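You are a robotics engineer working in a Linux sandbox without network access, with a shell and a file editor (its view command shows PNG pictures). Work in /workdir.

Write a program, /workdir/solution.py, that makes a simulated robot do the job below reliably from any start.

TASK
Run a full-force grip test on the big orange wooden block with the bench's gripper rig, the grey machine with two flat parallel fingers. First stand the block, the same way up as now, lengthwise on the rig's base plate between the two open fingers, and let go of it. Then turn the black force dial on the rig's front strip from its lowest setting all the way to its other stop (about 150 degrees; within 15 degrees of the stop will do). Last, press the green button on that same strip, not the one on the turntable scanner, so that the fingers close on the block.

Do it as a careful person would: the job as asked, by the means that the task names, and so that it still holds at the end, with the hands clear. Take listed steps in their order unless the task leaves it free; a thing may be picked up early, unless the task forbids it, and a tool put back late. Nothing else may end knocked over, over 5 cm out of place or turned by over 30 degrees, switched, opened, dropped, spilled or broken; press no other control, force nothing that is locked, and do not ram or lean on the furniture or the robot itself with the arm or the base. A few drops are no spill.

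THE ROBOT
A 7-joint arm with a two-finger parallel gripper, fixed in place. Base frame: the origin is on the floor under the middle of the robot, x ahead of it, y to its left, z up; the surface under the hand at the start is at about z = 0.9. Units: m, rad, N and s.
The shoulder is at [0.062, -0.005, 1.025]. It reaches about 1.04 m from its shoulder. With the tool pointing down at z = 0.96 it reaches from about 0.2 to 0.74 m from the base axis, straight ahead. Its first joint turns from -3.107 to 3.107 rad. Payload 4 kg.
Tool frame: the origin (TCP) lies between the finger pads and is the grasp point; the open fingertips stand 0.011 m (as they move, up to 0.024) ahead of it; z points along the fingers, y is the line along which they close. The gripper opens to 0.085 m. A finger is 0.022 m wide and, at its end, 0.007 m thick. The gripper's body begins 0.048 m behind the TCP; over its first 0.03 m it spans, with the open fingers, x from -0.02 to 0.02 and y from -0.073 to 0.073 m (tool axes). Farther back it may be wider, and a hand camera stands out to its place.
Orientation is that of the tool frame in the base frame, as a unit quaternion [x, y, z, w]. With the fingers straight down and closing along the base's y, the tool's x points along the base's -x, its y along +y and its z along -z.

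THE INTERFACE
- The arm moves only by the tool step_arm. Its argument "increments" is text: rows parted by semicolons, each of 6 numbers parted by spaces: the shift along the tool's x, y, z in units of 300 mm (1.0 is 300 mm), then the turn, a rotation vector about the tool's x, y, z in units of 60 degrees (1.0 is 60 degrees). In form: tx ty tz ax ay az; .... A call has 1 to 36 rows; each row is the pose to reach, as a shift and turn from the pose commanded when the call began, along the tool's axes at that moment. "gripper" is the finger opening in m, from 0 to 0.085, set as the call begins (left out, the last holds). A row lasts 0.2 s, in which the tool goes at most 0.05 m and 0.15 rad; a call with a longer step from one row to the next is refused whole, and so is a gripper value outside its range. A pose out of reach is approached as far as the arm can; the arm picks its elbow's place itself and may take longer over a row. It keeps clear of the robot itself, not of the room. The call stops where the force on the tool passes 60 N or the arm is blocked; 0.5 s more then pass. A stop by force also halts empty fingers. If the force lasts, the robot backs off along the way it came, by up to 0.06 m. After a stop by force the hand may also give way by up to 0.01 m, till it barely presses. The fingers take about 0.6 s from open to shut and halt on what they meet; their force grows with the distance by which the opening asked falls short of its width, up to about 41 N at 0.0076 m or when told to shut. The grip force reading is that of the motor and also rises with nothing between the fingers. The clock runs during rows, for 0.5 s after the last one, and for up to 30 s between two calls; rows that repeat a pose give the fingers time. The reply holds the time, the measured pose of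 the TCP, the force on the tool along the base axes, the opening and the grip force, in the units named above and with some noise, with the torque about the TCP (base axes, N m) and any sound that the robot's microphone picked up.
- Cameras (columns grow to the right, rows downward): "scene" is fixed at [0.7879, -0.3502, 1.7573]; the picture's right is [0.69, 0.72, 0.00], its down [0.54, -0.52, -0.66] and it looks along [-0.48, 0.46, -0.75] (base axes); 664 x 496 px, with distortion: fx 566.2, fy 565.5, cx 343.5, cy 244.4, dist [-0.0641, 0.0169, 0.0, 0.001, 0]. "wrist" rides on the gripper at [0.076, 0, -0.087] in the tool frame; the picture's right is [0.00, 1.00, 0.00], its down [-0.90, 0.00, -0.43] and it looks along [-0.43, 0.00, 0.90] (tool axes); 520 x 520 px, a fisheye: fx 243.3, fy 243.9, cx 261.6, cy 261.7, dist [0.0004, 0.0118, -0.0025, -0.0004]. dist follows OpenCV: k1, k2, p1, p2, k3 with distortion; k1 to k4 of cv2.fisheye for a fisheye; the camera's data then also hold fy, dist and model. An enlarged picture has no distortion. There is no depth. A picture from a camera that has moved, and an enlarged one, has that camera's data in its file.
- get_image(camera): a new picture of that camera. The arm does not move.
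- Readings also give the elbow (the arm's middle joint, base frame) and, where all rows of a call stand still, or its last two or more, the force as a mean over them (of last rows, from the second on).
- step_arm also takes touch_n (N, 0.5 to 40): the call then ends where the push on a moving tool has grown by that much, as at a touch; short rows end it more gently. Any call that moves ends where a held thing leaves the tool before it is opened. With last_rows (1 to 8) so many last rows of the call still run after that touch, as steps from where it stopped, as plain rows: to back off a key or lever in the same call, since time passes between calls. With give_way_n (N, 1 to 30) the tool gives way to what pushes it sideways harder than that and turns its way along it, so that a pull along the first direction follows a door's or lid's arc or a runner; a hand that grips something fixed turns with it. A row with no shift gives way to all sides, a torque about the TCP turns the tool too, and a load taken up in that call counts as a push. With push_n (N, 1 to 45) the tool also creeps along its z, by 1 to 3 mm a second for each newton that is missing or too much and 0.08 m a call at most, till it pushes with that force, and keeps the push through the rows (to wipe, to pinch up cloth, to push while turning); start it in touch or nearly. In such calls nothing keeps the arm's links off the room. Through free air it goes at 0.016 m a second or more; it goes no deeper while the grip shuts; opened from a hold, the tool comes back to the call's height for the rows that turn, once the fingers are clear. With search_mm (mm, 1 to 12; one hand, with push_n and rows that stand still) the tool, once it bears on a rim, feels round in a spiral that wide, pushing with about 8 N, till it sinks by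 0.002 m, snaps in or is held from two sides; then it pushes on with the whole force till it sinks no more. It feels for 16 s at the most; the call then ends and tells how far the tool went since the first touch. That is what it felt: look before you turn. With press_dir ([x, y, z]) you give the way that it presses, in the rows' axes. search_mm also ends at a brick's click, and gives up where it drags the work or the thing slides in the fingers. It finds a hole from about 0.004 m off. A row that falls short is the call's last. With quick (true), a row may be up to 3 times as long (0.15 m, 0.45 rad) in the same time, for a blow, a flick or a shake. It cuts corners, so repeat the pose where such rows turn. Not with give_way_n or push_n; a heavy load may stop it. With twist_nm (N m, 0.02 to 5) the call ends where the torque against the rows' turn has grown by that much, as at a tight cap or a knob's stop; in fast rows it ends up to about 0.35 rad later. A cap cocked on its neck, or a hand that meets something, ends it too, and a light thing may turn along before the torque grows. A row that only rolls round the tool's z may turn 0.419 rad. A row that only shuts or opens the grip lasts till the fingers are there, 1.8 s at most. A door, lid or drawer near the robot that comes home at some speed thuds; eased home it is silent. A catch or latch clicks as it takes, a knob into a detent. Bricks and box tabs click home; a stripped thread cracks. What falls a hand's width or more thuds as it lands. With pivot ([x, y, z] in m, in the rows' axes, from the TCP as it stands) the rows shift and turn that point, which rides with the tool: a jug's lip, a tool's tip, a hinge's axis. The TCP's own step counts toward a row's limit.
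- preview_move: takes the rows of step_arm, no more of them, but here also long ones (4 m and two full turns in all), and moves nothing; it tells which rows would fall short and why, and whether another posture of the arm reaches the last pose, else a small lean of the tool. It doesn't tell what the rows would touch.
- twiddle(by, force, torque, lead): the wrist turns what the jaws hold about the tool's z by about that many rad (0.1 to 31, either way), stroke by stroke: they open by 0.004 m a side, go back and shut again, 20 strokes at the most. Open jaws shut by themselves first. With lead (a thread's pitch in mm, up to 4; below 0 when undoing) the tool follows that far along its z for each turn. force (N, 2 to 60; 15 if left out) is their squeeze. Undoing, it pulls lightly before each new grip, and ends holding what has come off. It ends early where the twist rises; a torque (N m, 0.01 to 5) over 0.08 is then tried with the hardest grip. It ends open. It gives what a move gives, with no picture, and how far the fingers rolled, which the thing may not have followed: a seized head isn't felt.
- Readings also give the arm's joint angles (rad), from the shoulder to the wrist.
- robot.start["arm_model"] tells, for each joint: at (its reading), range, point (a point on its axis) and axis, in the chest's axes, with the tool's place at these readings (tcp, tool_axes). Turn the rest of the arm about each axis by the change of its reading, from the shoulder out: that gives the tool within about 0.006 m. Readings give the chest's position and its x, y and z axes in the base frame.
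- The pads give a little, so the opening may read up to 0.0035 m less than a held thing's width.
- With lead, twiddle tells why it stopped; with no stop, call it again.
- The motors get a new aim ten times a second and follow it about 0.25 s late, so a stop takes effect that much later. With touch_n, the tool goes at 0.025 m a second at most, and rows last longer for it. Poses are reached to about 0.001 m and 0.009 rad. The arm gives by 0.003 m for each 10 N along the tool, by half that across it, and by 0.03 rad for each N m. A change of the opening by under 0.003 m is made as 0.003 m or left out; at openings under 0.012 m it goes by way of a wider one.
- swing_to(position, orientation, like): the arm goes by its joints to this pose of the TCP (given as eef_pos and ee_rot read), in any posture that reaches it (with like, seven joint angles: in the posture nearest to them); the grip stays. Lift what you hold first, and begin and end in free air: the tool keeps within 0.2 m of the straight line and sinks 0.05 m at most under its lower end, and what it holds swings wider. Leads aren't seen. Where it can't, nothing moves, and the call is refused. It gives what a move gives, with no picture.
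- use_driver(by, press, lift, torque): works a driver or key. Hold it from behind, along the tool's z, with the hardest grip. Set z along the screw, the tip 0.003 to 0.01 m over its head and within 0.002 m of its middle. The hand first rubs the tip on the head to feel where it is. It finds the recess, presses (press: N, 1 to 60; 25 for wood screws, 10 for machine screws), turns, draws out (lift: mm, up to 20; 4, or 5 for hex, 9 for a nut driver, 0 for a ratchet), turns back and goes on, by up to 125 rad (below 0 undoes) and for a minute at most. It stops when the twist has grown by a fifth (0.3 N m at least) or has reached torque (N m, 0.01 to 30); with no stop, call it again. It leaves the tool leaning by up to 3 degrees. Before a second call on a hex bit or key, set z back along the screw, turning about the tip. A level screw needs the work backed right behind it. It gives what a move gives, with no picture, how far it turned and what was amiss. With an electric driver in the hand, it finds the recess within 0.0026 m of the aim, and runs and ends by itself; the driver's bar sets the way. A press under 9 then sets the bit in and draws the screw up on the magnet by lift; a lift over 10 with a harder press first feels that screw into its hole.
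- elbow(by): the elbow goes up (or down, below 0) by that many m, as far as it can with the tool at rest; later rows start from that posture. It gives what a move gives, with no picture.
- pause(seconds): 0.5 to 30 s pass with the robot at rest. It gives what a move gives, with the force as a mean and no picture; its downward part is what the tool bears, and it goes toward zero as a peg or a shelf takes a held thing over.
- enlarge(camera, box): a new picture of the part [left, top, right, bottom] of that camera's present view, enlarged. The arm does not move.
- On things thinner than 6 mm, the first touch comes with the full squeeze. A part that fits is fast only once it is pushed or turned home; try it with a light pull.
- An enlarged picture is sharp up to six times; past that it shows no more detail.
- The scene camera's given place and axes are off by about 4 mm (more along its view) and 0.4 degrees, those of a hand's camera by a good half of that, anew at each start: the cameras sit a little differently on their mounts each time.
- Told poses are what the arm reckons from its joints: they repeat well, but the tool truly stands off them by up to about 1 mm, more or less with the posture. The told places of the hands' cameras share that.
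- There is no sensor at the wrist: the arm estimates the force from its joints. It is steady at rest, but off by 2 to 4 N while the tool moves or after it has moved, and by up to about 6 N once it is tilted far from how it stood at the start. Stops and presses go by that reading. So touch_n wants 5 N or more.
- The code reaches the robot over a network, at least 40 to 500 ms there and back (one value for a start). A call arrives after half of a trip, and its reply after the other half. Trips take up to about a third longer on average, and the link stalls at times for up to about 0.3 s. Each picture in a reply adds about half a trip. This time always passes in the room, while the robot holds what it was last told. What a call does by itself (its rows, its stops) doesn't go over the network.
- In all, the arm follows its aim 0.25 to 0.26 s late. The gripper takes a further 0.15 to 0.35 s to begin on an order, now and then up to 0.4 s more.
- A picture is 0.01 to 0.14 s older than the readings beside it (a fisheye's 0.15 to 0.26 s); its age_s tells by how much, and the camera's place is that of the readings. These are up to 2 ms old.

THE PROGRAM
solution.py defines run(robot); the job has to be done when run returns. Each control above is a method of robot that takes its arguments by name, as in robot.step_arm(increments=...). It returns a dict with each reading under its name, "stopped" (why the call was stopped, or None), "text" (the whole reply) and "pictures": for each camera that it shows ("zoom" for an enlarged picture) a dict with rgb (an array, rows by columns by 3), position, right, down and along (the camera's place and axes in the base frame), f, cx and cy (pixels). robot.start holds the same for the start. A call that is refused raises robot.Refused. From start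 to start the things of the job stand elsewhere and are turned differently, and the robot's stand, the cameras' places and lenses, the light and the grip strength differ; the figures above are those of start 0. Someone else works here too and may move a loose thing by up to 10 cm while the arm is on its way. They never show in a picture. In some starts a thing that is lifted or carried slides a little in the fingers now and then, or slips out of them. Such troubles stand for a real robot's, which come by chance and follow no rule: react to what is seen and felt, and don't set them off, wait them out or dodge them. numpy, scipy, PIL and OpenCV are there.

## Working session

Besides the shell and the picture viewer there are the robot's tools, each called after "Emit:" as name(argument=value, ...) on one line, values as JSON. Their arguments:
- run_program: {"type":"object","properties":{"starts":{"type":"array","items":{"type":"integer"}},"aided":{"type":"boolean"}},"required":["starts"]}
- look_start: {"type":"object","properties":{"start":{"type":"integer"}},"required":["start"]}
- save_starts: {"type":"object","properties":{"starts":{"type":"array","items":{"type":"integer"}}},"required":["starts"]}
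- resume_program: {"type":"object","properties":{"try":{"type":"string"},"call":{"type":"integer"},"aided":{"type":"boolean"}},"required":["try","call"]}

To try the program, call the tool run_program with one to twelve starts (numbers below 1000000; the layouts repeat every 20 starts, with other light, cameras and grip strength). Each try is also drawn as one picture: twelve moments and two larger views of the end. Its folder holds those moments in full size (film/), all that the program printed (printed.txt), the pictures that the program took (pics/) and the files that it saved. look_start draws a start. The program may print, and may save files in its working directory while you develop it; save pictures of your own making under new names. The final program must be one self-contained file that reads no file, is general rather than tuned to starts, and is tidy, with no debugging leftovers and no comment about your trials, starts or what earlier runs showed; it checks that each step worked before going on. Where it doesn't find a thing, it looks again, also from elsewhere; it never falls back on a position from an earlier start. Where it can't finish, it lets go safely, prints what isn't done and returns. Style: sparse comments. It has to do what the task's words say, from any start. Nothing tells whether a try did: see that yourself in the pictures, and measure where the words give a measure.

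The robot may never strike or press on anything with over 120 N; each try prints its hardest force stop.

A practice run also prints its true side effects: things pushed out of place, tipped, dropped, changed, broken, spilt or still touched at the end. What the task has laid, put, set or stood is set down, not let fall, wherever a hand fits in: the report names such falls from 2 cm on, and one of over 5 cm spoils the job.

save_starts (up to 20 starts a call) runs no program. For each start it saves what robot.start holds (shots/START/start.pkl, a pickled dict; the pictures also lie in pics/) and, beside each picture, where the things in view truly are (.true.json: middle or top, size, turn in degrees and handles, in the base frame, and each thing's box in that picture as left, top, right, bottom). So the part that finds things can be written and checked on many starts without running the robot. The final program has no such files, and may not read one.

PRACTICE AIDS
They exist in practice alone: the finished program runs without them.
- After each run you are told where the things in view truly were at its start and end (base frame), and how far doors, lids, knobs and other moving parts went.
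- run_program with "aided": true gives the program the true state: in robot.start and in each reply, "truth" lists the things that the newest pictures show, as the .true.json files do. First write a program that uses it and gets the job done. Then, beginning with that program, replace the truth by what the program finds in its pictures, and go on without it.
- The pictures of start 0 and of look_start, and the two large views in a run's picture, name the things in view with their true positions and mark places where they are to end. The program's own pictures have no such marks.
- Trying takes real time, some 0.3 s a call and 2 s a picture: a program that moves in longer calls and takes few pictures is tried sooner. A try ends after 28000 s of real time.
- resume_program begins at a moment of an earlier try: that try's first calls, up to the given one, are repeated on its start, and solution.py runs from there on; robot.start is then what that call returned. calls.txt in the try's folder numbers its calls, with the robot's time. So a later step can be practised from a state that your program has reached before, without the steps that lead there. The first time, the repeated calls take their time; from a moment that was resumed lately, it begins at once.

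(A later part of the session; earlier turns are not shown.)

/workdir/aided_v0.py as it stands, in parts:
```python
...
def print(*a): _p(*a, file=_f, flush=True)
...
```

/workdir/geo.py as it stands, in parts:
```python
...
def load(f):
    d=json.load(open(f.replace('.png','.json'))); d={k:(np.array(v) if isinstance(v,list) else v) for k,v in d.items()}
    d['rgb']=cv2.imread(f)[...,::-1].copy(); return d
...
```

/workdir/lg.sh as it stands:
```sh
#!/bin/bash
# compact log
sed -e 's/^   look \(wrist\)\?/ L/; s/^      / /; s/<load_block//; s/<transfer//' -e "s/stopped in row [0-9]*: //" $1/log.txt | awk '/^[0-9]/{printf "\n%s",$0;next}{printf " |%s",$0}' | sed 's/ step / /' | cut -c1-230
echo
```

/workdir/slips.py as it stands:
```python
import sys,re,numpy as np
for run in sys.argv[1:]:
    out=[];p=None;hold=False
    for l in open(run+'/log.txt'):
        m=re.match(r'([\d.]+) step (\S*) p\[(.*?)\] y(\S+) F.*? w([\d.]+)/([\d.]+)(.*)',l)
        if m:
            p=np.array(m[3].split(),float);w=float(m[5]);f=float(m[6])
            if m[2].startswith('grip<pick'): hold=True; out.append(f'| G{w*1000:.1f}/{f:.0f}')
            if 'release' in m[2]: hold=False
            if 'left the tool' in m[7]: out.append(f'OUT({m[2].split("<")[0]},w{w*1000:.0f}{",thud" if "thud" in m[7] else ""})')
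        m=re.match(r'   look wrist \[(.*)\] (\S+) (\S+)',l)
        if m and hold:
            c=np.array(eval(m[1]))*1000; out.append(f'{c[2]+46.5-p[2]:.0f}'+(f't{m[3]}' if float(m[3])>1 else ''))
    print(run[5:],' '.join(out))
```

```bash
cd /workdir && python3 -c "
import pickle,glob
p=sorted(glob.glob('shots/*/start.pkl'))[0]
s=pickle.load(open(p,'rb'))
m=s['arm_model']
print(type(m))
import json
print(json.dumps(m,default=lambda o:o.tolist())[:1500])
"; ls runs/014_start1023; sed -n 15,24p runs/014_start1023/calls.txt | cut -c1-250; for n in $(grep -o '^[A-Z_]* =' solution.py | tr -d ' ='); do echo -n "$n:$(cat part_vision.py part_job.py | grep -c "\b$n\b") "; done; for n in $(cat part_vision.py part_job.py | grep -o 'def [a-z_]*' | cut -c5- | sort -u); do c=$(cat part_vision.py part_job.py| grep -c "\b$n\b"); [ $c -lt 2 ] && echo "unused $n"; done; awk 'length>105' part_vision.py part_job.py
```

```text
<class 'dict'>
{"at": [0.30142, 0.03281, -0.23789, 1.42611, 0.00855, 1.68128, 2.60141], "range": [[-3.05433, 3.05433], [-2.19911, 2.19911], [-3.05433, 3.05433], [0.03491, 2.53073], [-3.05433, 3.05433], [-2.04204, 2.04204], [-3.05433, 3.05433]], "point": [[0.06, 0.0, -0.1284], [0.0616, -0.0051, 0.0], [0.0701, -0.0092, 0.2103], [0.0734, -0.0016, 0.4206], [0.2479, 0.11, 0.4441], [0.3382, 0.1641, 0.456], [0.3385, 0.1644, 0.2886]], "axis": [[0.0, 0.0, 1.0], [-0.2969, 0.9549, 0.0], [-0.0313, -0.0097, -0.9995], [-0.5134, 0.8581, 0.0077], [-0.8531, -0.5094, -0.1125], [-0.5126, 0.8586, -0.0007], [-0.0024, -0.0006, 1.0]], "slides": [false, false, false, false, false, false, false], "tcp": [0.3389, 0.1644, 0.1465], "tool_axes": [[-1.0, 0.0019, -0.0024], [0.0019, 1.0, 0.0006], [0.0024, 0.0006, -1.0]]}
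calls.txt
film
film.png
log.txt
pics
printed.txt
solution.py
15 22.0 s get_image
16 23.6 s step_arm
17 23.7 s get_image
18 25.2 s step_arm
19 25.4 s get_image
20 29.1 s step_arm
21 32.8 s step_arm
22 32.9 s get_image
23 36.4 s step_arm
24 36.6 s get_image
DEG:20 UP:15 BENCH_Z:4 BLOCK:13 PLATE_HEIGHT:5 PLATE_HALF_WIDTH:3 STRIP_X:4 STRIP_TOP:5 FINGER_TOP:2 DIAL:13 DIAL_RADIUS:5 DIAL_TOP:3 DIAL_STOP:2 BUTTON:10 BUTTON_RADIUS:3 BUTTON_TOP:2 SHOULDER:6 FINGERTIP:3 GRIP_DEPTH:5 OVERVIEW:5 SEARCH_SPOTS:2 _KEYS:0 unused run
```

Emit:
run_program(starts=[1030,1031,1032,1033,1034,1035,1036,1037,1038,1039], aided=true)

```text
start 1030: the program ran to its end; ended at 153 s after 77 calls; force stops 0; side effects: none; picture: runs/015_start1030/film.png
truly, at the start (base frame, m): wooden block middle [0.562, 0.003, 0.946], turned 76.0 degrees; gripper test bed top [0.626, 0.32, 0.912], turned 180.0 degrees; grip force dial middle [0.511, 0.23, 0.945], turned to -75.0 degrees (shut -75.0, open 75.0); close button middle [0.521, 0.435, 0.936], slid to -0.0 (shut 0.0, open 0.004); scan button middle [0.641, -0.145, 0.951], slid to -0.0 (shut 0.0, open 0.004)
truly, at the end (base frame, m): wooden block middle [0.625, 0.32, 0.959], turned 180.0 degrees; grip force dial middle [0.511, 0.23, 0.945], turned to 74.1 degrees (shut -75.0, open 75.0); close button middle [0.521, 0.435, 0.936], slid to -0.0 (shut 0.0, open 0.004); open button middle [0.521, 0.37, 0.936], slid to -0.0 (shut 0.0, open 0.004); gripper finger middle [0.658, 0.358, 0.947], slid to 0.0245 (shut 0.0, open 0.05); gripper finger middle [0.658, 0.281, 0.947], slid to 0.0245 (shut 0.0, open 0.05)
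truly, parts that move: grip force dial turns from -75 (shut) to 75 (open) degrees: -75 at the start, -75 to 74.1 on the way, 74.1 at the end; close button slides from 0 (shut) to 4 (open) mm: -0 at the start, -0 to 3.4 on the way, -0 at the end; scan button slides from 0 (shut) to 4 (open) mm: -0 at the start, -0 to -0 on the way, -0 at the end; open button slides from 0 (shut) to 4 (open) mm: -0 at the start, -0 to -0 on the way, -0 at the end; gripper finger slides from 0 (shut) to 50 (open) mm: 0 at the start, 0 to 24.5 on the way, 24.5 at the end; scanner turntable turns from 0 (shut) to 360 (open) degrees: 0 at the start, 0 to 0 on the way, 0 at the end
Done: the block is in the rig, the dial is at its stop and the fingers are closed.

start 1031: the program ran to its end; ended at 143 s after 86 calls; force stops 0; side effects: none; picture: runs/015_start1031/film.png
truly, at the start (base frame, m): wooden block middle [0.394, -0.032, 0.946], turned -46.0 degrees; gripper test bed top [0.526, 0.32, 0.912], turned 180.0 degrees; grip force dial middle [0.411, 0.23, 0.945], turned to -75.0 degrees (shut -75.0, open 75.0); close button middle [0.421, 0.435, 0.936], slid to -0.0 (shut 0.0, open 0.004); gripper finger middle [0.558, 0.257, 0.947], slid to 0.0 (shut 0.0, open 0.05); open button middle [0.421, 0.37, 0.936], slid to -0.0 (shut 0.0, open 0.004); gripper finger middle [0.558, 0.383, 0.947], slid to 0.0 (shut 0.0, open 0.05); scanner turntable middle [0.671, -0.06, 0.952], turned to 0.0 degrees (shut 0.0, open 360.0)
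truly, at the end (base frame, m): wooden block middle [0.524, 0.32, 0.959], turned 0.0 degrees; grip force dial middle [0.411, 0.23, 0.945], turned to 75.0 degrees (shut -75.0, open 75.0); close button middle [0.421, 0.435, 0.936], slid to -0.0 (shut 0.0, open 0.004); open button middle [0.421, 0.37, 0.936], slid to -0.0 (shut 0.0, open 0.004); gripper finger middle [0.558, 0.358, 0.947], slid to 0.0245 (shut 0.0, open 0.05); gripper finger middle [0.558, 0.281, 0.947], slid to 0.0245 (shut 0.0, open 0.05)
truly, parts that move: grip force dial turns from -75 (shut) to 75 (open) degrees: -75 at the start, -75 to 75 on the way, 75 at the end; close button slides from 0 (shut) to 4 (open) mm: -0 at the start, -0 to 3.6 on the way, -0 at the end; gripper finger slides from 0 (shut) to 50 (open) mm: 0 at the start, 0 to 24.5 on the way, 24.5 at the end; open button slides from 0 (shut) to 4 (open) mm: -0 at the start, -0 to -0 on the way, -0 at the end; scanner turntable turns from 0 (shut) to 360 (open) degrees: 0 at the start, 0 to 0 on the way, 0 at the end; scan button slides from 0 (shut) to 4 (open) mm: -0 at the start, -0 to -0 on the way, -0 at the end
Done: the block is in the rig, the dial is at its stop and the fingers are closed.

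start 1032: the program ran to its end; ended at 146 s after 82 calls; force stops 0; side effects: none; picture: runs/015_start1032/film.png
truly, at the start (base frame, m): wooden block middle [0.453, -0.092, 0.946], turned 11.0 degrees; gripper test bed top [0.576, 0.37, 0.912], turned 180.0 degrees; grip force dial middle [0.461, 0.28, 0.945], turned to -75.0 degrees (shut -75.0, open 75.0); close button middle [0.471, 0.485, 0.936], slid to -0.0 (shut 0.0, open 0.004); open button middle [0.471, 0.42, 0.936], slid to -0.0 (shut 0.0, open 0.004); gripper finger middle [0.608, 0.307, 0.947], slid to 0.0 (shut 0.0, open 0.05); gripper finger middle [0.608, 0.433, 0.947], slid to 0.0 (shut 0.0, open 0.05)
truly, at the end (base frame, m): wooden block middle [0.576, 0.37, 0.959], turned 180.0 degrees; grip force dial middle [0.461, 0.28, 0.945], turned to 73.8 degrees (shut -75.0, open 75.0); close button middle [0.471, 0.485, 0.936], slid to -0.0 (shut 0.0, open 0.004); open button middle [0.471, 0.42, 0.936], slid to -0.0 (shut 0.0, open 0.004); gripper finger middle [0.608, 0.408, 0.947], slid to 0.0245 (shut 0.0, open 0.05); gripper finger middle [0.608, 0.331, 0.947], slid to 0.0245 (shut 0.0, open 0.05)
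truly, parts that move: grip force dial turns from -75 (shut) to 75 (open) degrees: -75 at the start, -75 to 73.8 on the way, 73.8 at the end; close button slides from 0 (shut) to 4 (open) mm: -0 at the start, -0 to 3.5 on the way, -0 at the end; open button slides from 0 (shut) to 4 (open) mm: -0 at the start, -0 to -0 on the way, -0 at the end; gripper finger slides from 0 (shut) to 50 (open) mm: 0 at the start, 0 to 24.5 on the way, 24.5 at the end; scan button slides from 0 (shut) to 4 (open) mm: -0 at the start, -0 to -0 on the way, -0 at the end; left workbench drawer slides from 0 (shut) to 465 (open) mm: 0 at the start, 0 to 0 on the way, 0 at the end; scanner turntable turns from 0 (shut) to 360 (open) degrees: 0 at the start, 0 to 0 on the way, 0 at the end
Done: the block is in the rig, the dial is at its stop and the fingers are closed.

start 1033: the program ran to its end; ended at 143 s after 84 calls; force stops 0; side effects: none; picture: runs/015_start1033/film.png
truly, at the start (base frame, m): wooden block middle [0.494, -0.183, 0.946], turned 45.0 degrees; gripper test bed top [0.576, 0.32, 0.912], turned 180.0 degrees; grip force dial middle [0.461, 0.23, 0.945], turned to -75.0 degrees (shut -75.0, open 75.0); close button middle [0.471, 0.435, 0.936], slid to -0.0 (shut 0.0, open 0.004); scan button middle [0.591, -0.145, 0.951], slid to -0.0 (shut 0.0, open 0.004); scanner turntable middle [0.721, -0.06, 0.952], turned to 0.0 degrees (shut 0.0, open 360.0); gripper finger middle [0.608, 0.257, 0.947], slid to 0.0 (shut 0.0, open 0.05)
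truly, at the end (base frame, m): wooden block middle [0.574, 0.32, 0.959], turned 180.0 degrees; grip force dial middle [0.461, 0.23, 0.945], turned to 75.0 degrees (shut -75.0, open 75.0); close button middle [0.471, 0.435, 0.936], slid to -0.0 (shut 0.0, open 0.004); open button middle [0.471, 0.37, 0.936], slid to -0.0 (shut 0.0, open 0.004); gripper finger middle [0.608, 0.281, 0.947], slid to 0.0245 (shut 0.0, open 0.05); gripper finger middle [0.608, 0.358, 0.947], slid to 0.0245 (shut 0.0, open 0.05)
truly, parts that move: grip force dial turns from -75 (shut) to 75 (open) degrees: -75 at the start, -75 to 75 on the way, 75 at the end; close button slides from 0 (shut) to 4 (open) mm: -0 at the start, -0 to 3.5 on the way, -0 at the end; scan button slides from 0 (shut) to 4 (open) mm: -0 at the start, -0 to -0 on the way, -0 at the end; scanner turntable turns from 0 (shut) to 360 (open) degrees: 0 at the start, 0 to 0 on the way, 0 at the end; gripper finger slides from 0 (shut) to 50 (open) mm: 0 at the start, 0 to 24.5 on the way, 24.5 at the end; open button slides from 0 (shut) to 4 (open) mm: -0 at the start, -0 to -0 on the way, -0 at the end; sprung charger contacts slides from 0 (shut) to 2 (open) mm: -0 at the start, -0 to -0 on the way, -0 at the end
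Done: the block is in the rig, the dial is at its stop and the fingers are closed.

start 1034: the program ran to its end; ended at 117 s after 73 calls; force stops 0; side effects: none; picture: runs/015_start1034/film.png
truly, at the start (base frame, m): wooden block middle [0.527, 0.046, 0.946], turned 95.0 degrees; gripper test bed top [0.576, 0.32, 0.912], turned 180.0 degrees; grip force dial middle [0.461, 0.23, 0.945], turned to -75.0 degrees (shut -75.0, open 75.0); close button middle [0.471, 0.435, 0.936], slid to -0.0 (shut 0.0, open 0.004); gripper finger middle [0.608, 0.257, 0.947], slid to 0.0 (shut 0.0, open 0.05); open button middle [0.471, 0.37, 0.936], slid to -0.0 (shut 0.0, open 0.004)
truly, at the end (base frame, m): wooden block middle [0.575, 0.32, 0.959], turned 180.0 degrees; grip force dial middle [0.461, 0.23, 0.945], turned to 74.1 degrees (shut -75.0, open 75.0); close button middle [0.471, 0.435, 0.936], slid to -0.0 (shut 0.0, open 0.004); open button middle [0.471, 0.37, 0.936], slid to -0.0 (shut 0.0, open 0.004); gripper finger middle [0.608, 0.281, 0.947], slid to 0.0245 (shut 0.0, open 0.05); gripper finger middle [0.608, 0.358, 0.947], slid to 0.0245 (shut 0.0, open 0.05)
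truly, parts that move: grip force dial turns from -75 (shut) to 75 (open) degrees: -75 at the start, -75 to 74.6 on the way, 74.1 at the end; close button slides from 0 (shut) to 4 (open) mm: -0 at the start, -0 to 3.5 on the way, -0 at the end; gripper finger slides from 0 (shut) to 50 (open) mm: 0 at the start, 0 to 24.5 on the way, 24.5 at the end; open button slides from 0 (shut) to 4 (open) mm: -0 at the start, -0 to -0 on the way, -0 at the end; scan button slides from 0 (shut) to 4 (open) mm: -0 at the start, -0 to -0 on the way, -0 at the end; scanner turntable turns from 0 (shut) to 360 (open) degrees: 0 at the start, 0 to 0 on the way, 0 at the end
Done: the block is in the rig, the dial is at its stop and the fingers are closed.

start 1035: the program ran to its end; ended at 140 s after 75 calls; force stops 0; side effects: none; picture: runs/015_start1035/film.png
truly, at the start (base frame, m): wooden block middle [0.604, 0.081, 0.946], turned -159.0 degrees; gripper test bed top [0.626, 0.32, 0.912], turned 180.0 degrees; grip force dial middle [0.511, 0.23, 0.945], turned to -75.0 degrees (shut -75.0, open 75.0); close button middle [0.521, 0.435, 0.936], slid to -0.0 (shut 0.0, open 0.004); scan button middle [0.641, -0.145, 0.951], slid to -0.0 (shut 0.0, open 0.004); scanner turntable middle [0.771, -0.06, 0.952], turned to 0.0 degrees (shut 0.0, open 360.0); battery pack middle [0.761, -0.213, 0.945], turned -94.0 degrees
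truly, at the end (base frame, m): wooden block middle [0.625, 0.32, 0.959], turned 0.0 degrees; grip force dial middle [0.511, 0.23, 0.945], turned to 73.8 degrees (shut -75.0, open 75.0); close button middle [0.521, 0.435, 0.936], slid to -0.0 (shut 0.0, open 0.004); open button middle [0.521, 0.37, 0.936], slid to -0.0 (shut 0.0, open 0.004); gripper finger middle [0.658, 0.282, 0.947], slid to 0.0245 (shut 0.0, open 0.05); gripper finger middle [0.658, 0.358, 0.947], slid to 0.0245 (shut 0.0, open 0.05)
truly, parts that move: grip force dial turns from -75 (shut) to 75 (open) degrees: -75 at the start, -75 to 73.8 on the way, 73.8 at the end; close button slides from 0 (shut) to 4 (open) mm: -0 at the start, -0 to 3.5 on the way, -0 at the end; scan button slides from 0 (shut) to 4 (open) mm: -0 at the start, -0 to -0 on the way, -0 at the end; scanner turntable turns from 0 (shut) to 360 (open) degrees: 0 at the start, 0 to 0 on the way, 0 at the end; open button slides from 0 (shut) to 4 (open) mm: -0 at the start, -0 to -0 on the way, -0 at the end; gripper finger slides from 0 (shut) to 50 (open) mm: 0 at the start, 0 to 24.5 on the way, 24.5 at the end
Done: the block is in the rig, the dial is at its stop and the fingers are closed.

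start 1036: the program ran to its end; ended at 220 s after 128 calls; force stops 0; side effects: none; picture: runs/015_start1036/film.png
truly, at the start (base frame, m): wooden block middle [0.413, -0.169, 0.946], turned 79.0 degrees; gripper test bed top [0.526, 0.27, 0.912], turned 180.0 degrees; grip force dial middle [0.411, 0.18, 0.945], turned to -75.0 degrees (shut -75.0, open 75.0); close button middle [0.421, 0.385, 0.936], slid to -0.0 (shut 0.0, open 0.004); open button middle [0.421, 0.32, 0.936], slid to -0.0 (shut 0.0, open 0.004); gripper finger middle [0.558, 0.333, 0.947], slid to 0.0 (shut 0.0, open 0.05); gripper finger middle [0.558, 0.207, 0.947], slid to 0.0 (shut 0.0, open 0.05)
truly, at the end (base frame, m): wooden block middle [0.525, 0.27, 0.959], turned 180.0 degrees; grip force dial middle [0.411, 0.18, 0.945], turned to 75.0 degrees (shut -75.0, open 75.0); close button middle [0.421, 0.385, 0.936], slid to -0.0 (shut 0.0, open 0.004); open button middle [0.421, 0.32, 0.936], slid to -0.0 (shut 0.0, open 0.004); gripper finger middle [0.558, 0.231, 0.947], slid to 0.0245 (shut 0.0, open 0.05); gripper finger middle [0.558, 0.308, 0.947], slid to 0.0245 (shut 0.0, open 0.05)
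truly, parts that move: grip force dial turns from -75 (shut) to 75 (open) degrees: -75 at the start, -75 to 75 on the way, 75 at the end; close button slides from 0 (shut) to 4 (open) mm: -0 at the start, -0 to 3.5 on the way, -0 at the end; open button slides from 0 (shut) to 4 (open) mm: -0 at the start, -0 to -0 on the way, -0 at the end; gripper finger slides from 0 (shut) to 50 (open) mm: 0 at the start, 0 to 24.5 on the way, 24.5 at the end; scan button slides from 0 (shut) to 4 (open) mm: -0 at the start, -0 to -0 on the way, -0 at the end; scanner turntable turns from 0 (shut) to 360 (open) degrees: 0 at the start, 0 to 0 on the way, 0 at the end
Done: the block is in the rig, the dial is at its stop and the fingers are closed.

start 1037: the program ran to its end; ended at 135 s after 82 calls; force stops 0; side effects: none; picture: runs/015_start1037/film.png
truly, at the start (base frame, m): wooden block middle [0.508, -0.092, 0.946], turned 163.0 degrees; gripper test bed top [0.626, 0.32, 0.912], turned 180.0 degrees; grip force dial middle [0.511, 0.23, 0.945], turned to -75.0 degrees (shut -75.0, open 75.0); close button middle [0.521, 0.435, 0.936], slid to -0.0 (shut 0.0, open 0.004); open button middle [0.521, 0.37, 0.936], slid to -0.0 (shut 0.0, open 0.004)
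truly, at the end (base frame, m): wooden block middle [0.625, 0.32, 0.959], turned 0.0 degrees; grip force dial middle [0.511, 0.23, 0.945], turned to 75.0 degrees (shut -75.0, open 75.0); close button middle [0.521, 0.435, 0.936], slid to -0.0 (shut 0.0, open 0.004); open button middle [0.521, 0.37, 0.936], slid to -0.0 (shut 0.0, open 0.004); gripper finger middle [0.658, 0.281, 0.947], slid to 0.0245 (shut 0.0, open 0.05); gripper finger middle [0.658, 0.358, 0.947], slid to 0.0245 (shut 0.0, open 0.05)
truly, parts that move: grip force dial turns from -75 (shut) to 75 (open) degrees: -75 at the start, -75 to 75 on the way, 75 at the end; close button slides from 0 (shut) to 4 (open) mm: -0 at the start, -0 to 3.4 on the way, -0 at the end; open button slides from 0 (shut) to 4 (open) mm: -0 at the start, -0 to -0 on the way, -0 at the end; gripper finger slides from 0 (shut) to 50 (open) mm: 0 at the start, 0 to 24.5 on the way, 24.5 at the end; scan button slides from 0 (shut) to 4 (open) mm: -0 at the start, -0 to -0 on the way, -0 at the end; scanner turntable turns from 0 (shut) to 360 (open) degrees: 0 at the start, 0 to 0 on the way, 0 at the end
Done: the block is in the rig, the dial is at its stop and the fingers are closed.

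start 1038: the program ran to its end; ended at 172 s after 111 calls; force stops 0; side effects: none; picture: runs/015_start1038/film.png
truly, at the start (base frame, m): wooden block middle [0.512, 0.145, 0.946], turned 23.0 degrees; gripper test bed top [0.576, 0.37, 0.912], turned 180.0 degrees; grip force dial middle [0.461, 0.28, 0.945], turned to -75.0 degrees (shut -75.0, open 75.0); close button middle [0.471, 0.485, 0.936], slid to -0.0 (shut 0.0, open 0.004); open button middle [0.471, 0.42, 0.936], slid to -0.0 (shut 0.0, open 0.004)
truly, at the end (base frame, m): wooden block middle [0.576, 0.37, 0.959], turned 180.0 degrees; grip force dial middle [0.461, 0.28, 0.945], turned to 73.6 degrees (shut -75.0, open 75.0); close button middle [0.471, 0.485, 0.936], slid to -0.0 (shut 0.0, open 0.004); open button middle [0.471, 0.42, 0.936], slid to -0.0 (shut 0.0, open 0.004); gripper finger middle [0.608, 0.331, 0.947], slid to 0.0245 (shut 0.0, open 0.05); gripper finger middle [0.608, 0.408, 0.947], slid to 0.0245 (shut 0.0, open 0.05)
truly, parts that move: grip force dial turns from -75 (shut) to 75 (open) degrees: -75 at the start, -75 to 73.6 on the way, 73.6 at the end; close button slides from 0 (shut) to 4 (open) mm: -0 at the start, -0 to 3.4 on the way, -0 at the end; open button slides from 0 (shut) to 4 (open) mm: -0 at the start, -0 to -0 on the way, -0 at the end; gripper finger slides from 0 (shut) to 50 (open) mm: 0 at the start, 0 to 24.5 on the way, 24.5 at the end; left workbench drawer slides from 0 (shut) to 465 (open) mm: 0 at the start, 0 to 0 on the way, 0 at the end; scanner turntable turns from 0 (shut) to 360 (open) degrees: 0 at the start, 0 to 0 on the way, 0 at the end; scan button slides from 0 (shut) to 4 (open) mm: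 -0 at the start, -0 to -0 on the way, -0 at the end
Done: the block is in the rig, the dial is at its stop and the fingers are closed.

start 1039: the program ran to its end; ended at 126 s after 77 calls; force stops 0; side effects: none; picture: runs/015_start1039/film.png
truly, at the start (base frame, m): wooden block middle [0.529, -0.056, 0.946], turned 85.0 degrees; gripper test bed top [0.576, 0.32, 0.912], turned 180.0 degrees; grip force dial middle [0.461, 0.23, 0.945], turned to -75.0 degrees (shut -75.0, open 75.0); close button middle [0.471, 0.435, 0.936], slid to -0.0 (shut 0.0, open 0.004); gripper finger middle [0.608, 0.257, 0.947], slid to 0.0 (shut 0.0, open 0.05); open button middle [0.471, 0.37, 0.936], slid to -0.0 (shut 0.0, open 0.004); gripper finger middle [0.608, 0.383, 0.947], slid to 0.0 (shut 0.0, open 0.05); scan button middle [0.591, -0.145, 0.951], slid to -0.0 (shut 0.0, open 0.004); scanner turntable middle [0.721, -0.06, 0.952], turned to 0.0 degrees (shut 0.0, open 360.0); left workbench drawer middle [0.552, 0.029, 0.776], slid to 0.0 (shut 0.0, open 0.465)
truly, at the end (base frame, m): wooden block middle [0.575, 0.32, 0.959], turned 180.0 degrees; grip force dial middle [0.461, 0.23, 0.945], turned to 73.7 degrees (shut -75.0, open 75.0); close button middle [0.471, 0.435, 0.936], slid to -0.0 (shut 0.0, open 0.004); open button middle [0.471, 0.37, 0.936], slid to -0.0 (shut 0.0, open 0.004); gripper finger middle [0.608, 0.281, 0.947], slid to 0.0245 (shut 0.0, open 0.05); gripper finger middle [0.608, 0.358, 0.947], slid to 0.0245 (shut 0.0, open 0.05); left workbench drawer middle [0.552, 0.029, 0.776], slid to 0.0 (shut 0.0, open 0.465)
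truly, parts that move: grip force dial turns from -75 (shut) to 75 (open) degrees: -75 at the start, -75 to 73.7 on the way, 73.7 at the end; close button slides from 0 (shut) to 4 (open) mm: -0 at the start, -0 to 3.5 on the way, -0 at the end; gripper finger slides from 0 (shut) to 50 (open) mm: 0 at the start, 0 to 24.5 on the way, 24.5 at the end; open button slides from 0 (shut) to 4 (open) mm: -0 at the start, -0 to -0 on the way, -0 at the end; scan button slides from 0 (shut) to 4 (open) mm: -0 at the start, -0 to -0 on the way, -0 at the end; scanner turntable turns from 0 (shut) to 360 (open) degrees: 0 at the start, 0 to 0 on the way, 0 at the end; left workbench drawer slides from 0 (shut) to 465 (open) mm: 0 at the start, 0 to 0 on the way, 0 at the end
Done: the block is in the rig, the dial is at its stop and the fingers are closed.
```

```bash
cd /workdir && python3 slips.py runs/015_* ; ./lg.sh runs/015_start1036 | cut -c1-215 | sed -n 5,62p
```

```text
015_start1030 | G55.6/33 28 28 28 28 28 28 28 28 28 28 28 28 28 28 28 26 28
015_start1031 | G55.1/20 26 26 28 26 28 28 28 26 28 28 26 26 26 26 26 26 26 28
015_start1032 | G54.9/35 28 26 28 28 26 28 26 26 26 22 22 22 22 22 22 22 22 22 22
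015_start1033 | G55.0/16 28 28 28 28 28 28 28 28 28 28 28 28 28 28 28 28 28 28
015_start1034 | G54.8/20 26 28 26 26 26 28 26 26 26 26 26 26 26 28 28 28
015_start1035 | G55.2/34 28 26 26 26 26 26 26 26 26 26 28 26 26 26 26 28
015_start1036 | G54.8/16 28 28 26 28 -14 -14 | G54.8/16 26 26 26 26 28 26 26 -14t2 -12 | G55.2/16 26 26 26 26 26 26 26 26 26 26 26 26 26 26 26 26
015_start1037 | G55.1/19 28 28 28 26 26 28 26 28 26 26 28 28 26 28 28 28 26 28
015_start1038 | G55.2/18 26 26 -12 -12 | G55.2/18 26 28 28 28 -14 -14 | G54.8/18 26 26 26 26 26 26 26 26 26 26 26 28 26 28 26 28
015_start1039 | G54.7/25 28 28 28 28 28 28 28 28 28 28 28 28 28 28 28 28 28 28
11.9 travel<locate_block p[ 412 -166 1057] y-101 F[-1.7, 1.2, 0.6] w0.0853/0.0   | L [0.413, -0.169, 0.946] 79.0 0 | find_block [ 413 -166  947] y78.9 p0.0 s0.97
13.6 pick p[ 414 -166 1057] y-101 F[-2.1, 1.2, 0.5] w0.0779/0.1  
18.2 pick p[ 413 -166  967] y-101 F[-0.5, 1.6, 2.5] w0.0779/0.0   | L [0.413, -0.169, 0.946] 79.0 0 | track_block [ 414 -167  944] y-101.1 p1.0 s0.94
19.9 move_to_height<pick p[ 414 -166  966] y-101 F[-0.7, 0.5, 1.2] w0.0779/0.0  
22.1 grip<pick p[ 414 -166  966] y-101 F[-1.3, 1.5, 1.3] w0.0548/15.6   | L [0.413, -0.169, 0.947] 79.0 0 | track_block [ 414 -168  945] y-101.0 p1.0 s0.97
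24.0 transfer p[ 414 -166  984] y-101 F[-0.7, 1.2, -3.2] w0.0548/15.8   | L [0.413, -0.169, 0.965] 79.0 0 | track_block [ 413 -168  963] y-101.0 p0.9 s0.95
25.9 transfer p[ 413 -166 1004] y-101 F[-0.7, 1.5, -2.7] w0.0548/15.7   | L [0.412, -0.169, 0.984] 79.0 0 | track_block [ 413 -168  983] y-101.0 p0.4 s1.00
27.5 transfer p[ 410 -165 1005] y-101 F[-1.5, 2.0, -4.6] w0.0548/15.7   | L [0.409, -0.169, 0.986] 79.0 0 | track_block [ 410 -167  984] y-101.0 p0.8 s0.94
32.9 transfer p[ 408 -169 1007] y-0 F[1.1, 1.1, -3.5] w0.0552/15.6  ['the force on the tool changed by as much as was ask'] | L [0.409, -0.169, 0.947] 179.0 0 | track_block [ 406 -169  947] y-0.6 p0.4 s0.89
34.7 set_down p[ 408 -168 1007] y-0 F[-0.6, 0.7, -2.3] w0.0552/16.1  ['the force on the tool changed by as much as was aske'] | L [0.409, -0.169, 0.947] 180.0 0 | track_block [ 406 -169  947] y-0.5 p0.4 s0.89
36.9 grip<release p[ 408 -169 1007] y-0 F[-0.9, 0.7, 0.1] w0.0695/0.1  
38.5 move_to_height<release p[ 407 -169 1060] y-0 F[-2.4, 1.2, -1.1] w0.0695/0.0   | L [0.409, -0.169, 0.946] 180.0 0 | find_block [ 406 -169  948] y-0.5 p0.0 s0.99
42.8 travel<locate_block p[ 406 -169 1059] y-93 F[-0.6, 1.5, 1.0] w0.0853/0.1  
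46.4 travel<locate_block p[ 406 -169 1058] y-181 F[-1.3, 2.8, -0.1] w0.0853/0.0   | L [0.409, -0.169, 0.946] 180.0 0 | find_block [ 412 -169  947] y-0.4 p0.0 s0.98
48.5 pick p[ 412 -169 1058] y-180 F[-2.7, 0.4, 1.9] w0.0783/0.1  
53.2 pick p[ 412 -169  967] y-180 F[-1.3, 1.2, 0.1] w0.0783/0.1   | L [0.409, -0.169, 0.946] 180.0 0 | track_block [ 411 -170  945] y-180.5 p0.7 s0.74
54.9 move_to_height<pick p[ 412 -169  966] y-180 F[-1.0, 2.4, 1.1] w0.0783/0.1  
57.4 grip<pick p[ 412 -169  966] y-180 F[-1.4, 2.2, 0.6] w0.0548/15.7   | L [0.409, -0.169, 0.946] 180.0 0 | track_block [ 411 -170  945] y-180.5 p0.7 s0.76
59.3 transfer p[ 412 -169  985] y-180 F[-1.4, 0.7, -3.7] w0.0548/16.4   | L [0.409, -0.17, 0.965] 180.0 1 | track_block [ 410 -171  963] y-180.5 p1.1 s0.75
61.3 transfer p[ 412 -170 1004] y-180 F[-1.2, 1.0, -4.3] w0.0548/16.1   | L [0.409, -0.17, 0.984] 180.0 0 | track_block [ 410 -171  982] y-180.4 p0.6 s0.75
63.1 transfer p[ 412 -169 1006] y-180 F[-0.8, 1.0, -3.9] w0.0548/16.4   | L [0.409, -0.17, 0.986] 180.0 1 | track_block [ 411 -171  984] y-180.5 p1.1 s0.74
67.5 transfer p[ 410 -171 1006] y-87 F[-0.1, 2.3, -3.7] w0.0548/16.4  
71.1 transfer p[ 408 -172 1006] y-0 F[0.7, 1.3, -2.8] w0.0548/16.1   | L [0.41, -0.172, 0.987] 0.0 0 | track_block [ 408 -172  985] y-0.1 p0.8 s0.99
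75.7 transfer p[ 410  -93 1005] y0 F[-0.6, 0.8, -3.9] w0.0548/16.3   | L [0.412, -0.094, 0.985] 0.0 0 | track_block [410 -94 984] y0.2 p0.8 s0.99
80.2 transfer p[ 409  -17 1006] y0 F[-1.0, 0.9, -2.3] w0.0548/15.9   | L [0.412, -0.017, 0.986] 0.0 0 | track_block [409 -17 985] y0.2 p0.8 s0.99
83.8 transfer p[ 410   33 1007] y-0 F[-1.1, 0.8, 0.1] w0.0552/16.6  ['the force on the tool changed by as much as was aske'] | L [0.412, 0.031, 0.947] 0.0 2 | track_block [409  32 948] y-0.4 p0.6 s0.94
85.6 set_down p[ 410   32 1006] y-0 F[-1.3, 1.0, -3.6] w0.0548/16.2  ['the force on the tool changed by as much as was aske'] | L [0.412, 0.031, 0.947] 0.0 1 | track_block [408  32 948] y-0.3 p0.5 s0.96
87.9 grip<release p[ 410   32 1006] y-0 F[-2.5, 0.5, -0.2] w0.0695/0.0  
89.4 move_to_height<release p[ 410   33 1060] y-0 F[-1.0, 1.8, -1.2] w0.0695/0.1   | L [0.412, 0.03, 0.946] 0.0 0 | find_block [407  30 949] y-0.6 p0.0 s0.99
93.8 travel<locate_block p[ 409   32 1059] y-94 F[-1.9, 1.9, 0.4] w0.0853/0.1  
97.4 travel<locate_block p[ 408   29 1059] y-181 F[-1.0, 0.4, 0.6] w0.0853/0.2   | L [0.412, 0.03, 0.946] 0.0 0 | find_block [415  30 949] y179.8 p0.0 s0.99
99.5 pick p[ 415   31 1059] y-180 F[-1.7, 1.1, -1.2] w0.0783/0.1  
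104.1 pick p[415  30 969] y-180 F[-1.6, 2.0, 2.5] w0.0783/0.1   | L [0.412, 0.03, 0.946] 0.0 0 | track_block [414  30 945] y-180.3 p0.9 s0.99
105.8 move_to_height<pick p[415  29 966] y-180 F[-1.2, 1.6, 1.5] w0.0783/0.0  
108.2 grip<pick p[415  30 966] y-180 F[-0.4, 0.7, 2.4] w0.0552/16.2   | L [0.412, 0.029, 0.946] 0.0 0 | track_block [414  29 945] y-180.3 p0.8 s0.94
110.2 transfer p[415  29 985] y-180 F[-1.2, 0.4, -3.7] w0.0552/16.5   | L [0.412, 0.029, 0.965] 0.0 0 | track_block [413  28 963] y-180.6 p0.9 s0.93
112.1 transfer p[ 415   30 1004] y-180 F[-0.4, 1.6, -2.8] w0.0552/16.0   | L [0.412, 0.029, 0.984] 0.0 0 | track_block [413  29 983] y-180.6 p0.5 s0.95
113.7 transfer p[ 412   30 1006] y-180 F[-1.0, 0.8, -2.2] w0.0552/16.2   | L [0.409, 0.029, 0.986] 0.0 0 | track_block [411  28 984] y-180.6 p0.9 s0.94
117.9 transfer p[ 410   29 1006] y-87 F[-2.3, 2.2, -1.5] w0.0552/16.6  
121.5 transfer p[ 409   27 1006] y-0 F[-1.9, 0.0, -3.7] w0.0552/15.8   | L [0.412, 0.027, 0.985] 179.0 1 | track_block [409  27 984] y-0.6 p1.3 s0.99
124.3 transfer p[ 408   60 1007] y-0 F[-1.2, 0.6, -2.6] w0.0552/16.5   | L [0.412, 0.06, 0.986] 180.0 0 | track_block [409  60 985] y-0.2 p0.8 s0.99
128.4 transfer p[ 409  128 1006] y0 F[-1.1, 0.2, -4.2] w0.0552/16.2   | L [0.413, 0.127, 0.986] 180.0 0 | track_block [410 127 984] y-0.1 p0.8 s0.99
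130.3 transfer p[ 410  128 1025] y-0 F[-0.4, 1.7, -3.2] w0.0552/15.9   | L [0.413, 0.127, 1.005] 180.0 1 | track_block [ 410  127 1004] y-0.1 p1.1 s0.99
131.9 transfer p[ 410  128 1030] y0 F[-1.5, 0.4, -3.0] w0.0552/16.1   | L [0.413, 0.128, 1.01] 180.0 0 | track_block [ 410  128 1009] y0.0 p0.8 s0.99
135.4 transfer p[ 409  180 1030] y0 F[-0.8, 0.1, -2.4] w0.0552/16.4   | L [0.413, 0.179, 1.01] 180.0 0 | track_block [ 410  179 1008] y-0.0 p0.6 s0.99
139.4 transfer p[ 410  240 1030] y0 F[-0.9, 2.0, -3.3] w0.0552/16.1   | L [0.413, 0.239, 1.01] 180.0 0 | track_block [ 410  239 1008] y-0.3 p0.8 s0.99
142.4 transfer p[ 410  270 1006] y-0 F[-1.2, 1.0, -4.0] w0.0552/16.1   | L [0.413, 0.269, 0.986] 180.0 0 | track_block [410 270 984] y-0.2 p0.7 s0.99
146.1 transfer p[ 466  269 1007] y-0 F[-1.7, 2.6, -2.2] w0.0548/16.2   | L [0.469, 0.268, 0.987] 180.0 0 | track_block [467 268 985] y-0.3 p0.4 s0.99
149.8 transfer p[ 521  270 1006] y-0 F[-1.9, -0.5, -3.8] w0.0548/16.5   | L [0.525, 0.269, 0.986] 180.0 1 | track_block [522 269 984] y-0.1 p0.6 s0.99
151.7 set_down p[520 270 993] y-0 F[0.7, 1.0, -2.2] w0.0548/15.8   | L [0.524, 0.27, 0.973] 180.0 0 | track_block [522 270 972] y-0.2 p0.3 s0.99
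154.7 set_down p[521 271 979] y-0 F[-1.8, 1.6, -1.5] w0.0548/16.5  ['the force on the tool changed by as much as was aske'] | L [0.524, 0.27, 0.959] 180.0 0 | track_block [522 270 958] y-0.2 p-0.1 s0.99
157.0 grip<release p[521 271 979] y-0 F[-1.4, 1.6, 1.0] w0.0695/0.0  
158.8 move_to_height<release p[ 520  271 1060] y-0 F[-2.3, 1.0, 1.1] w0.0695/0.1   | L [0.525, 0.27, 0.958] 180.0 0 | find_block [521 270 960] y-0.4 p0.0 s0.98
161.0 travel<locate_block p[ 522  269 1070] y-0 F[-1.0, 1.8, -1.5] w0.0853/0.1   | L [0.525, 0.27, 0.958] 180.0 0 | find_block [521 270 960] y-0.5 p0.0 s0.99
162.9 travel<look_at_rig<angle_to_stop p[ 452  270 1101] y-0 F[-0.1, 2.8, 1.3] w0.0853/0.1   | L [0.525, 0.27, 0.958] 180.0 0 | read_dial [406.8 179.6 949. ] 74.8
167.2 travel<centre_on_dial<twist_dial p[ 407  180 1054] y-90 F[-0.5, 1.1, -1.0] w0.0552/0.0  
169.9 travel<centre_on_dial<twist_dial p[ 407  179 1009] y-90 F[-3.1, 2.0, 1.0] w0.0552/0.1   | L [0.525, 0.27, 0.958] 180.0 0 | read_dial [410.5 182.3 949. ] 74.7
174.1 centre_on_dial<twist_dial<turn_dial p[ 407  180 1009] y-0 F[-1.1, 2.6, -1.1] w0.0552/0.1   | L [0.525, 0.27, 0.958] 180.0 0 | read_dial [407.  179.5 949. ] 75.1
```

```bash
cd /workdir && for r in runs/*; do if [ -f $r/log.txt ]; then echo -n "$(grep -o 'arm.grip(BLOCK\[1\] - [0-9.]*)\|arm.grip(0\.0)\|arm.grip(0)' $r/solution.py | head -1) "; python3 slips.py $r 2>/dev/null | cut -c1-150; fi; done | head -90
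```

```text
 004_start1 
 004_start10 
 004_start15 
 004_start18 
 004_start2 
 004_start3 
 004_start5 
 004_start8 
arm.grip(0.0) 005_start10 | G56.8/41 OUT(transfer,w37) -66 | G56.8/42 30 30 30 30 30 30 30
arm.grip(0.0) 005_start2 | G55.2/33 28 28 28 28 28 28 28
arm.grip(0.0) 005_start3 | G59.1/32 34 34 34 34 34 34
arm.grip(0.0) 006_start11 | G55.6/28 28 28 28 28 28 28
arm.grip(0.0) 006_start12 | G54.9/34 26 26 24 26 26 12 12
arm.grip(0.0) 006_start13 | G56.3/40 28 30 30 30 14 14
arm.grip(0.0) 006_start14 | G55.5/34 OUT(transfer,w46) -66 | G56.4/34 30 30 30 30 28 30
arm.grip(0.0) 006_start16 | G54.7/31 22 22 22 22 22 22
arm.grip(0.0) 006_start17 | G54.7/28 24 OUT(carry,w42,thud) -92t90
arm.grip(0.0) 006_start18 | G54.8/35 28 28 26 28 28 28 28
arm.grip(0.0) 006_start19 | G55.9/29 28 28 28 30 28 30
arm.grip(0.0) 006_start4 | G57.9/32 32 32 30 32 32 32
arm.grip(0.0) 006_start6 | G54.7/43 24 24 26 24 24 26
arm.grip(0.0) 006_start7 | G58.0/40 32 32 30 32 30 32
arm.grip(0.0) 006_start9 | G56.8/42 OUT(transfer,w0) -58 | G56.8/42 OUT(transfer,w45) -86t90
arm.grip(BLOCK[1] - 0.003) 010_start10 | G55.3/17 26 26 26 20 20 20 20
arm.grip(BLOCK[1] - 0.003) 010_start1001 | G54.7/19 OUT(transfer,w52) -72 | G55.1/19 OUT(transfer,w52) -62 | G54.7/18 26 26 26 26 10 10
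arm.grip(BLOCK[1] - 0.003) 010_start1002 | G54.8/21 22 22 22 22 22 22 24
arm.grip(BLOCK[1] - 0.003) 010_start1003 | G55.3/20 18 18 18 20 18 18
arm.grip(BLOCK[1] - 0.003) 010_start1004 | G55.1/20 26 OUT(carry,w51,thud) -88t92
arm.grip(BLOCK[1] - 0.003) 010_start1005 | G56.0/22 28 28 28 28 28 30
arm.grip(BLOCK[1] - 0.003) 010_start1006 | G55.1/16 OUT(transfer,w52) -76 | G54.9/21 20 OUT(carry,w51,thud) -74 | G55.1/20 24 18 18 18 18 18
arm.grip(BLOCK[1] - 0.003) 010_start1007 | G54.7/20 28 28 28 28 28 28
arm.grip(BLOCK[1] - 0.003) 010_start1008 | G54.7/19 OUT(transfer,w52) -66 | G55.0/18 28 OUT(carry,w52) -66 | G56.0/23 OUT(transfer,w52) -86t90
arm.grip(BLOCK[1] - 0.003) 010_start1018 | G54.7/17 OUT(transfer,w52) -68 | G54.7/18 OUT(transfer,w51) -66t54
arm.grip(BLOCK[1] - 0.003) 010_start14 | G55.2/17 24 22 22 22 18 18
arm.grip(BLOCK[1] - 0.003) 010_start9 | G55.2/17 26 20 20 20 22 20 22
arm.grip(BLOCK[1] - 0.008) 011_start1001 | G55.1/37 OUT(transfer,w47) -74 | G54.7/36 24 OUT(carry,w46) -66t16
arm.grip(BLOCK[1] - 0.008) 011_start1004 | G54.8/39 24 24 24 24 24 24
arm.grip(BLOCK[1] - 0.008) 011_start1006 | G54.9/41 20 20 22 16 16 16
arm.grip(BLOCK[1] - 0.008) 011_start1008 | G55.0/38 OUT(transfer,w44) -70 | G55.0/38 26 26 26 20 20 20 20
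arm.grip(BLOCK[1] - 0.008) 011_start1018 | G54.7/29 26 24 26 26 26 26 26
arm.grip(BLOCK[1] - 0.008) 011_start9 | G55.2/42 OUT(transfer,w46) -74 | G54.8/42 24 24 24 22 24 24 24
arm.grip(BLOCK[1] - 0.005) 012_start10 | G55.3/20 26 26 26 26 26 26 26 26 26 26 26 26 26 26 26
arm.grip(BLOCK[1] - 0.005) 012_start1001 | G55.1/19 24 24 24 24 OUT(carry,w50) -50 | G55.1/19 8 8 | G55.1/18 26 -10 -10 | G54.7/18 24 24 24 24 24 24 26 24 24 OUT(carry,w50) -68t
arm.grip(BLOCK[1] - 0.005) 012_start1004 | G54.8/23 26 26 26 24 26 26 24 24 26 24 26 24 20 20 20 20 22
arm.grip(BLOCK[1] - 0.005) 012_start1006 | G55.1/24 20 OUT(lift,w50) -22 | G55.1/25 20 20 20 OUT(lift,w49) -56 | G54.9/25 22 20 22 20 20 18 18 18 18 18 18 18 18 18
arm.grip(BLOCK[1] - 0.005) 012_start1008 | G55.0/30 28 28 28 28 28 28 OUT(carry,w50) -66t90
arm.grip(BLOCK[1] - 0.005) 012_start1018 | G55.1/18 28 28 OUT(lift,w49) -30 | G55.1/18 28 -12 -12 | G54.7/17 26 -12 -10 | G54.7/18 28 26 26 26 28 18 16 18 18 18 18 18 18 18 16
arm.grip(BLOCK[1] - 0.005) 012_start17 | G55.3/17 20 20 20 20 20 20 20 20 20 20 20 20 20 20 20 20
arm.grip(BLOCK[1] - 0.005) 012_start9 | G54.8/25 26 26 26 26 26 OUT(carry,w50) -68t90
arm.grip(BLOCK[1] - 0.005) 013_start1001 | G55.1/18 26 26 26 26 26 26 26 26 26 -2 -2 -0 -2 -2 -2 -2 -2 -2 | G54.7/18 26 28 26 26 26 28 28 28
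arm.grip(BLOCK[1] - 0.005) 013_start1004 | G54.8/23 26 28 28 28 26 28 26 28 24 24 24 22 24 24 22 22 20 22
arm.grip(BLOCK[1] - 0.005) 013_start1006 | G55.1/25 28 26 26 26 26 28 28 28 26 26 28 28 28 28 28 28
arm.grip(BLOCK[1] - 0.005) 013_start1008 | G55.0/30 26 26 26 26 18 18 18 18 18 18 18 18 18 18 18 18 18 18
arm.grip(BLOCK[1] - 0.005) 013_start1018 | G54.7/18 26 28 28 28 28 28 28 28 28 28 28 28 28 28 26 28
arm.grip(BLOCK[1] - 0.005) 013_start17 | G55.3/16 28 6 8 | G55.3/17 26 26 26 26 28 26 28 26 26 26 26 28 26 28 26 28 28 28
arm.grip(BLOCK[1] - 0.005) 013_start9 | G55.2/30 26 26 26 28 26 28 28 26 28 28 28 28 28 28 28 26 28 28
arm.grip(BLOCK[1] - 0.005) 014_start1020 | G54.9/18 26 26 26 26 28 26 28 28 26 28 26 26 26 26 26 26 26 28 28
arm.grip(BLOCK[1] - 0.005) 014_start1021 | G54.8/17 28 26 26 26 26 26 26 28 28 26 28 26 26 26 26 26 26 26 26
arm.grip(BLOCK[1] - 0.005) 014_start1022 | G54.7/21 28 28 28 28 28 28 28 26 28 28 28 28 28 28 28 28 28 28
arm.grip(BLOCK[1] - 0.005) 014_start1023 | G55.2/19 26 26 26 26 26 26 -12t2 -10 | G54.8/20 26 26 26 26 26 26 26 26 26 26 26 26 26 26 26 26 26
arm.grip(BLOCK[1] - 0.005) 014_start1024 | G55.2/24 26 28 26 28 26 26 26 26 26 26 26 26 28 26 26 28 26 28
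arm.grip(BLOCK[1] - 0.005) 014_start1025 | G54.8/30 28 28 26 26 28 28 28 28 26 28 26 28 26 26 28 26 26 28
arm.grip(BLOCK[1] - 0.005) 014_start1026 | G54.9/18 26 28 28 28 2t13 6t3 8 | G54.9/18 28 8 8 | G54.9/18 26 28 28 28 28 28 28 28 26 28 28 28 28 22 22 22 22 22
arm.grip(BLOCK[1] - 0.005) 014_start1027 | G54.8/20 28 28 28 28 28 28 28 28 28 28 28 28 28 28 28 28
arm.grip(BLOCK[1] - 0.005) 014_start1028 | G55.3/16 26 26 26 26 -14 -14 | G54.9/16 26 26 26 26 28 26 26 28 28 28 26 28 28 28 28 28 28
arm.grip(BLOCK[1] - 0.005) 014_start1029 | G55.3/18 28 28 28 28 28 28 28 28 28 28 28 30 28 28 30 28 28 28 28
arm.grip(BLOCK[1] - 0.005) 015_start1030 | G55.6/33 28 28 28 28 28 28 28 28 28 28 28 28 28 28 28 26 28
arm.grip(BLOCK[1] - 0.005) 015_start1031 | G55.1/20 26 26 28 26 28 28 28 26 28 28 26 26 26 26 26 26 26 28
arm.grip(BLOCK[1] - 0.005) 015_start1032 | G54.9/35 28 26 28 28 26 28 26 26 26 22 22 22 22 22 22 22 22 22 22
arm.grip(BLOCK[1] - 0.005) 015_start1033 | G55.0/16 28 28 28 28 28 28 28 28 28 28 28 28 28 28 28 28 28 28
arm.grip(BLOCK[1] - 0.005) 015_start1034 | G54.8/20 26 28 26 26 26 28 26 26 26 26 26 26 26 28 28 28
arm.grip(BLOCK[1] - 0.005) 015_start1035 | G55.2/34 28 26 26 26 26 26 26 26 26 26 28 26 26 26 26 28
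arm.grip(BLOCK[1] - 0.005) 015_start1036 | G54.8/16 28 28 26 28 -14 -14 | G54.8/16 26 26 26 26 28 26 26 -14t2 -12 | G55.2/16 26 26 26 26 26 26 26 26 26 26 26 26 26 26 26 26
arm.grip(BLOCK[1] - 0.005) 015_start1037 | G55.1/19 28 28 28 26 26 28 26 28 26 26 28 28 26 28 28 28 26 28
arm.grip(BLOCK[1] - 0.005) 015_start1038 | G55.2/18 26 26 -12 -12 | G55.2/18 26 28 28 28 -14 -14 | G54.8/18 26 26 26 26 26 26 26 26 26 26 26 28 26 28 26 28
arm.grip(BLOCK[1] - 0.005) 015_start1039 | G54.7/25 28 28 28 28 28 28 28 28 28 28 28 28 28 28 28 28 28 28
```

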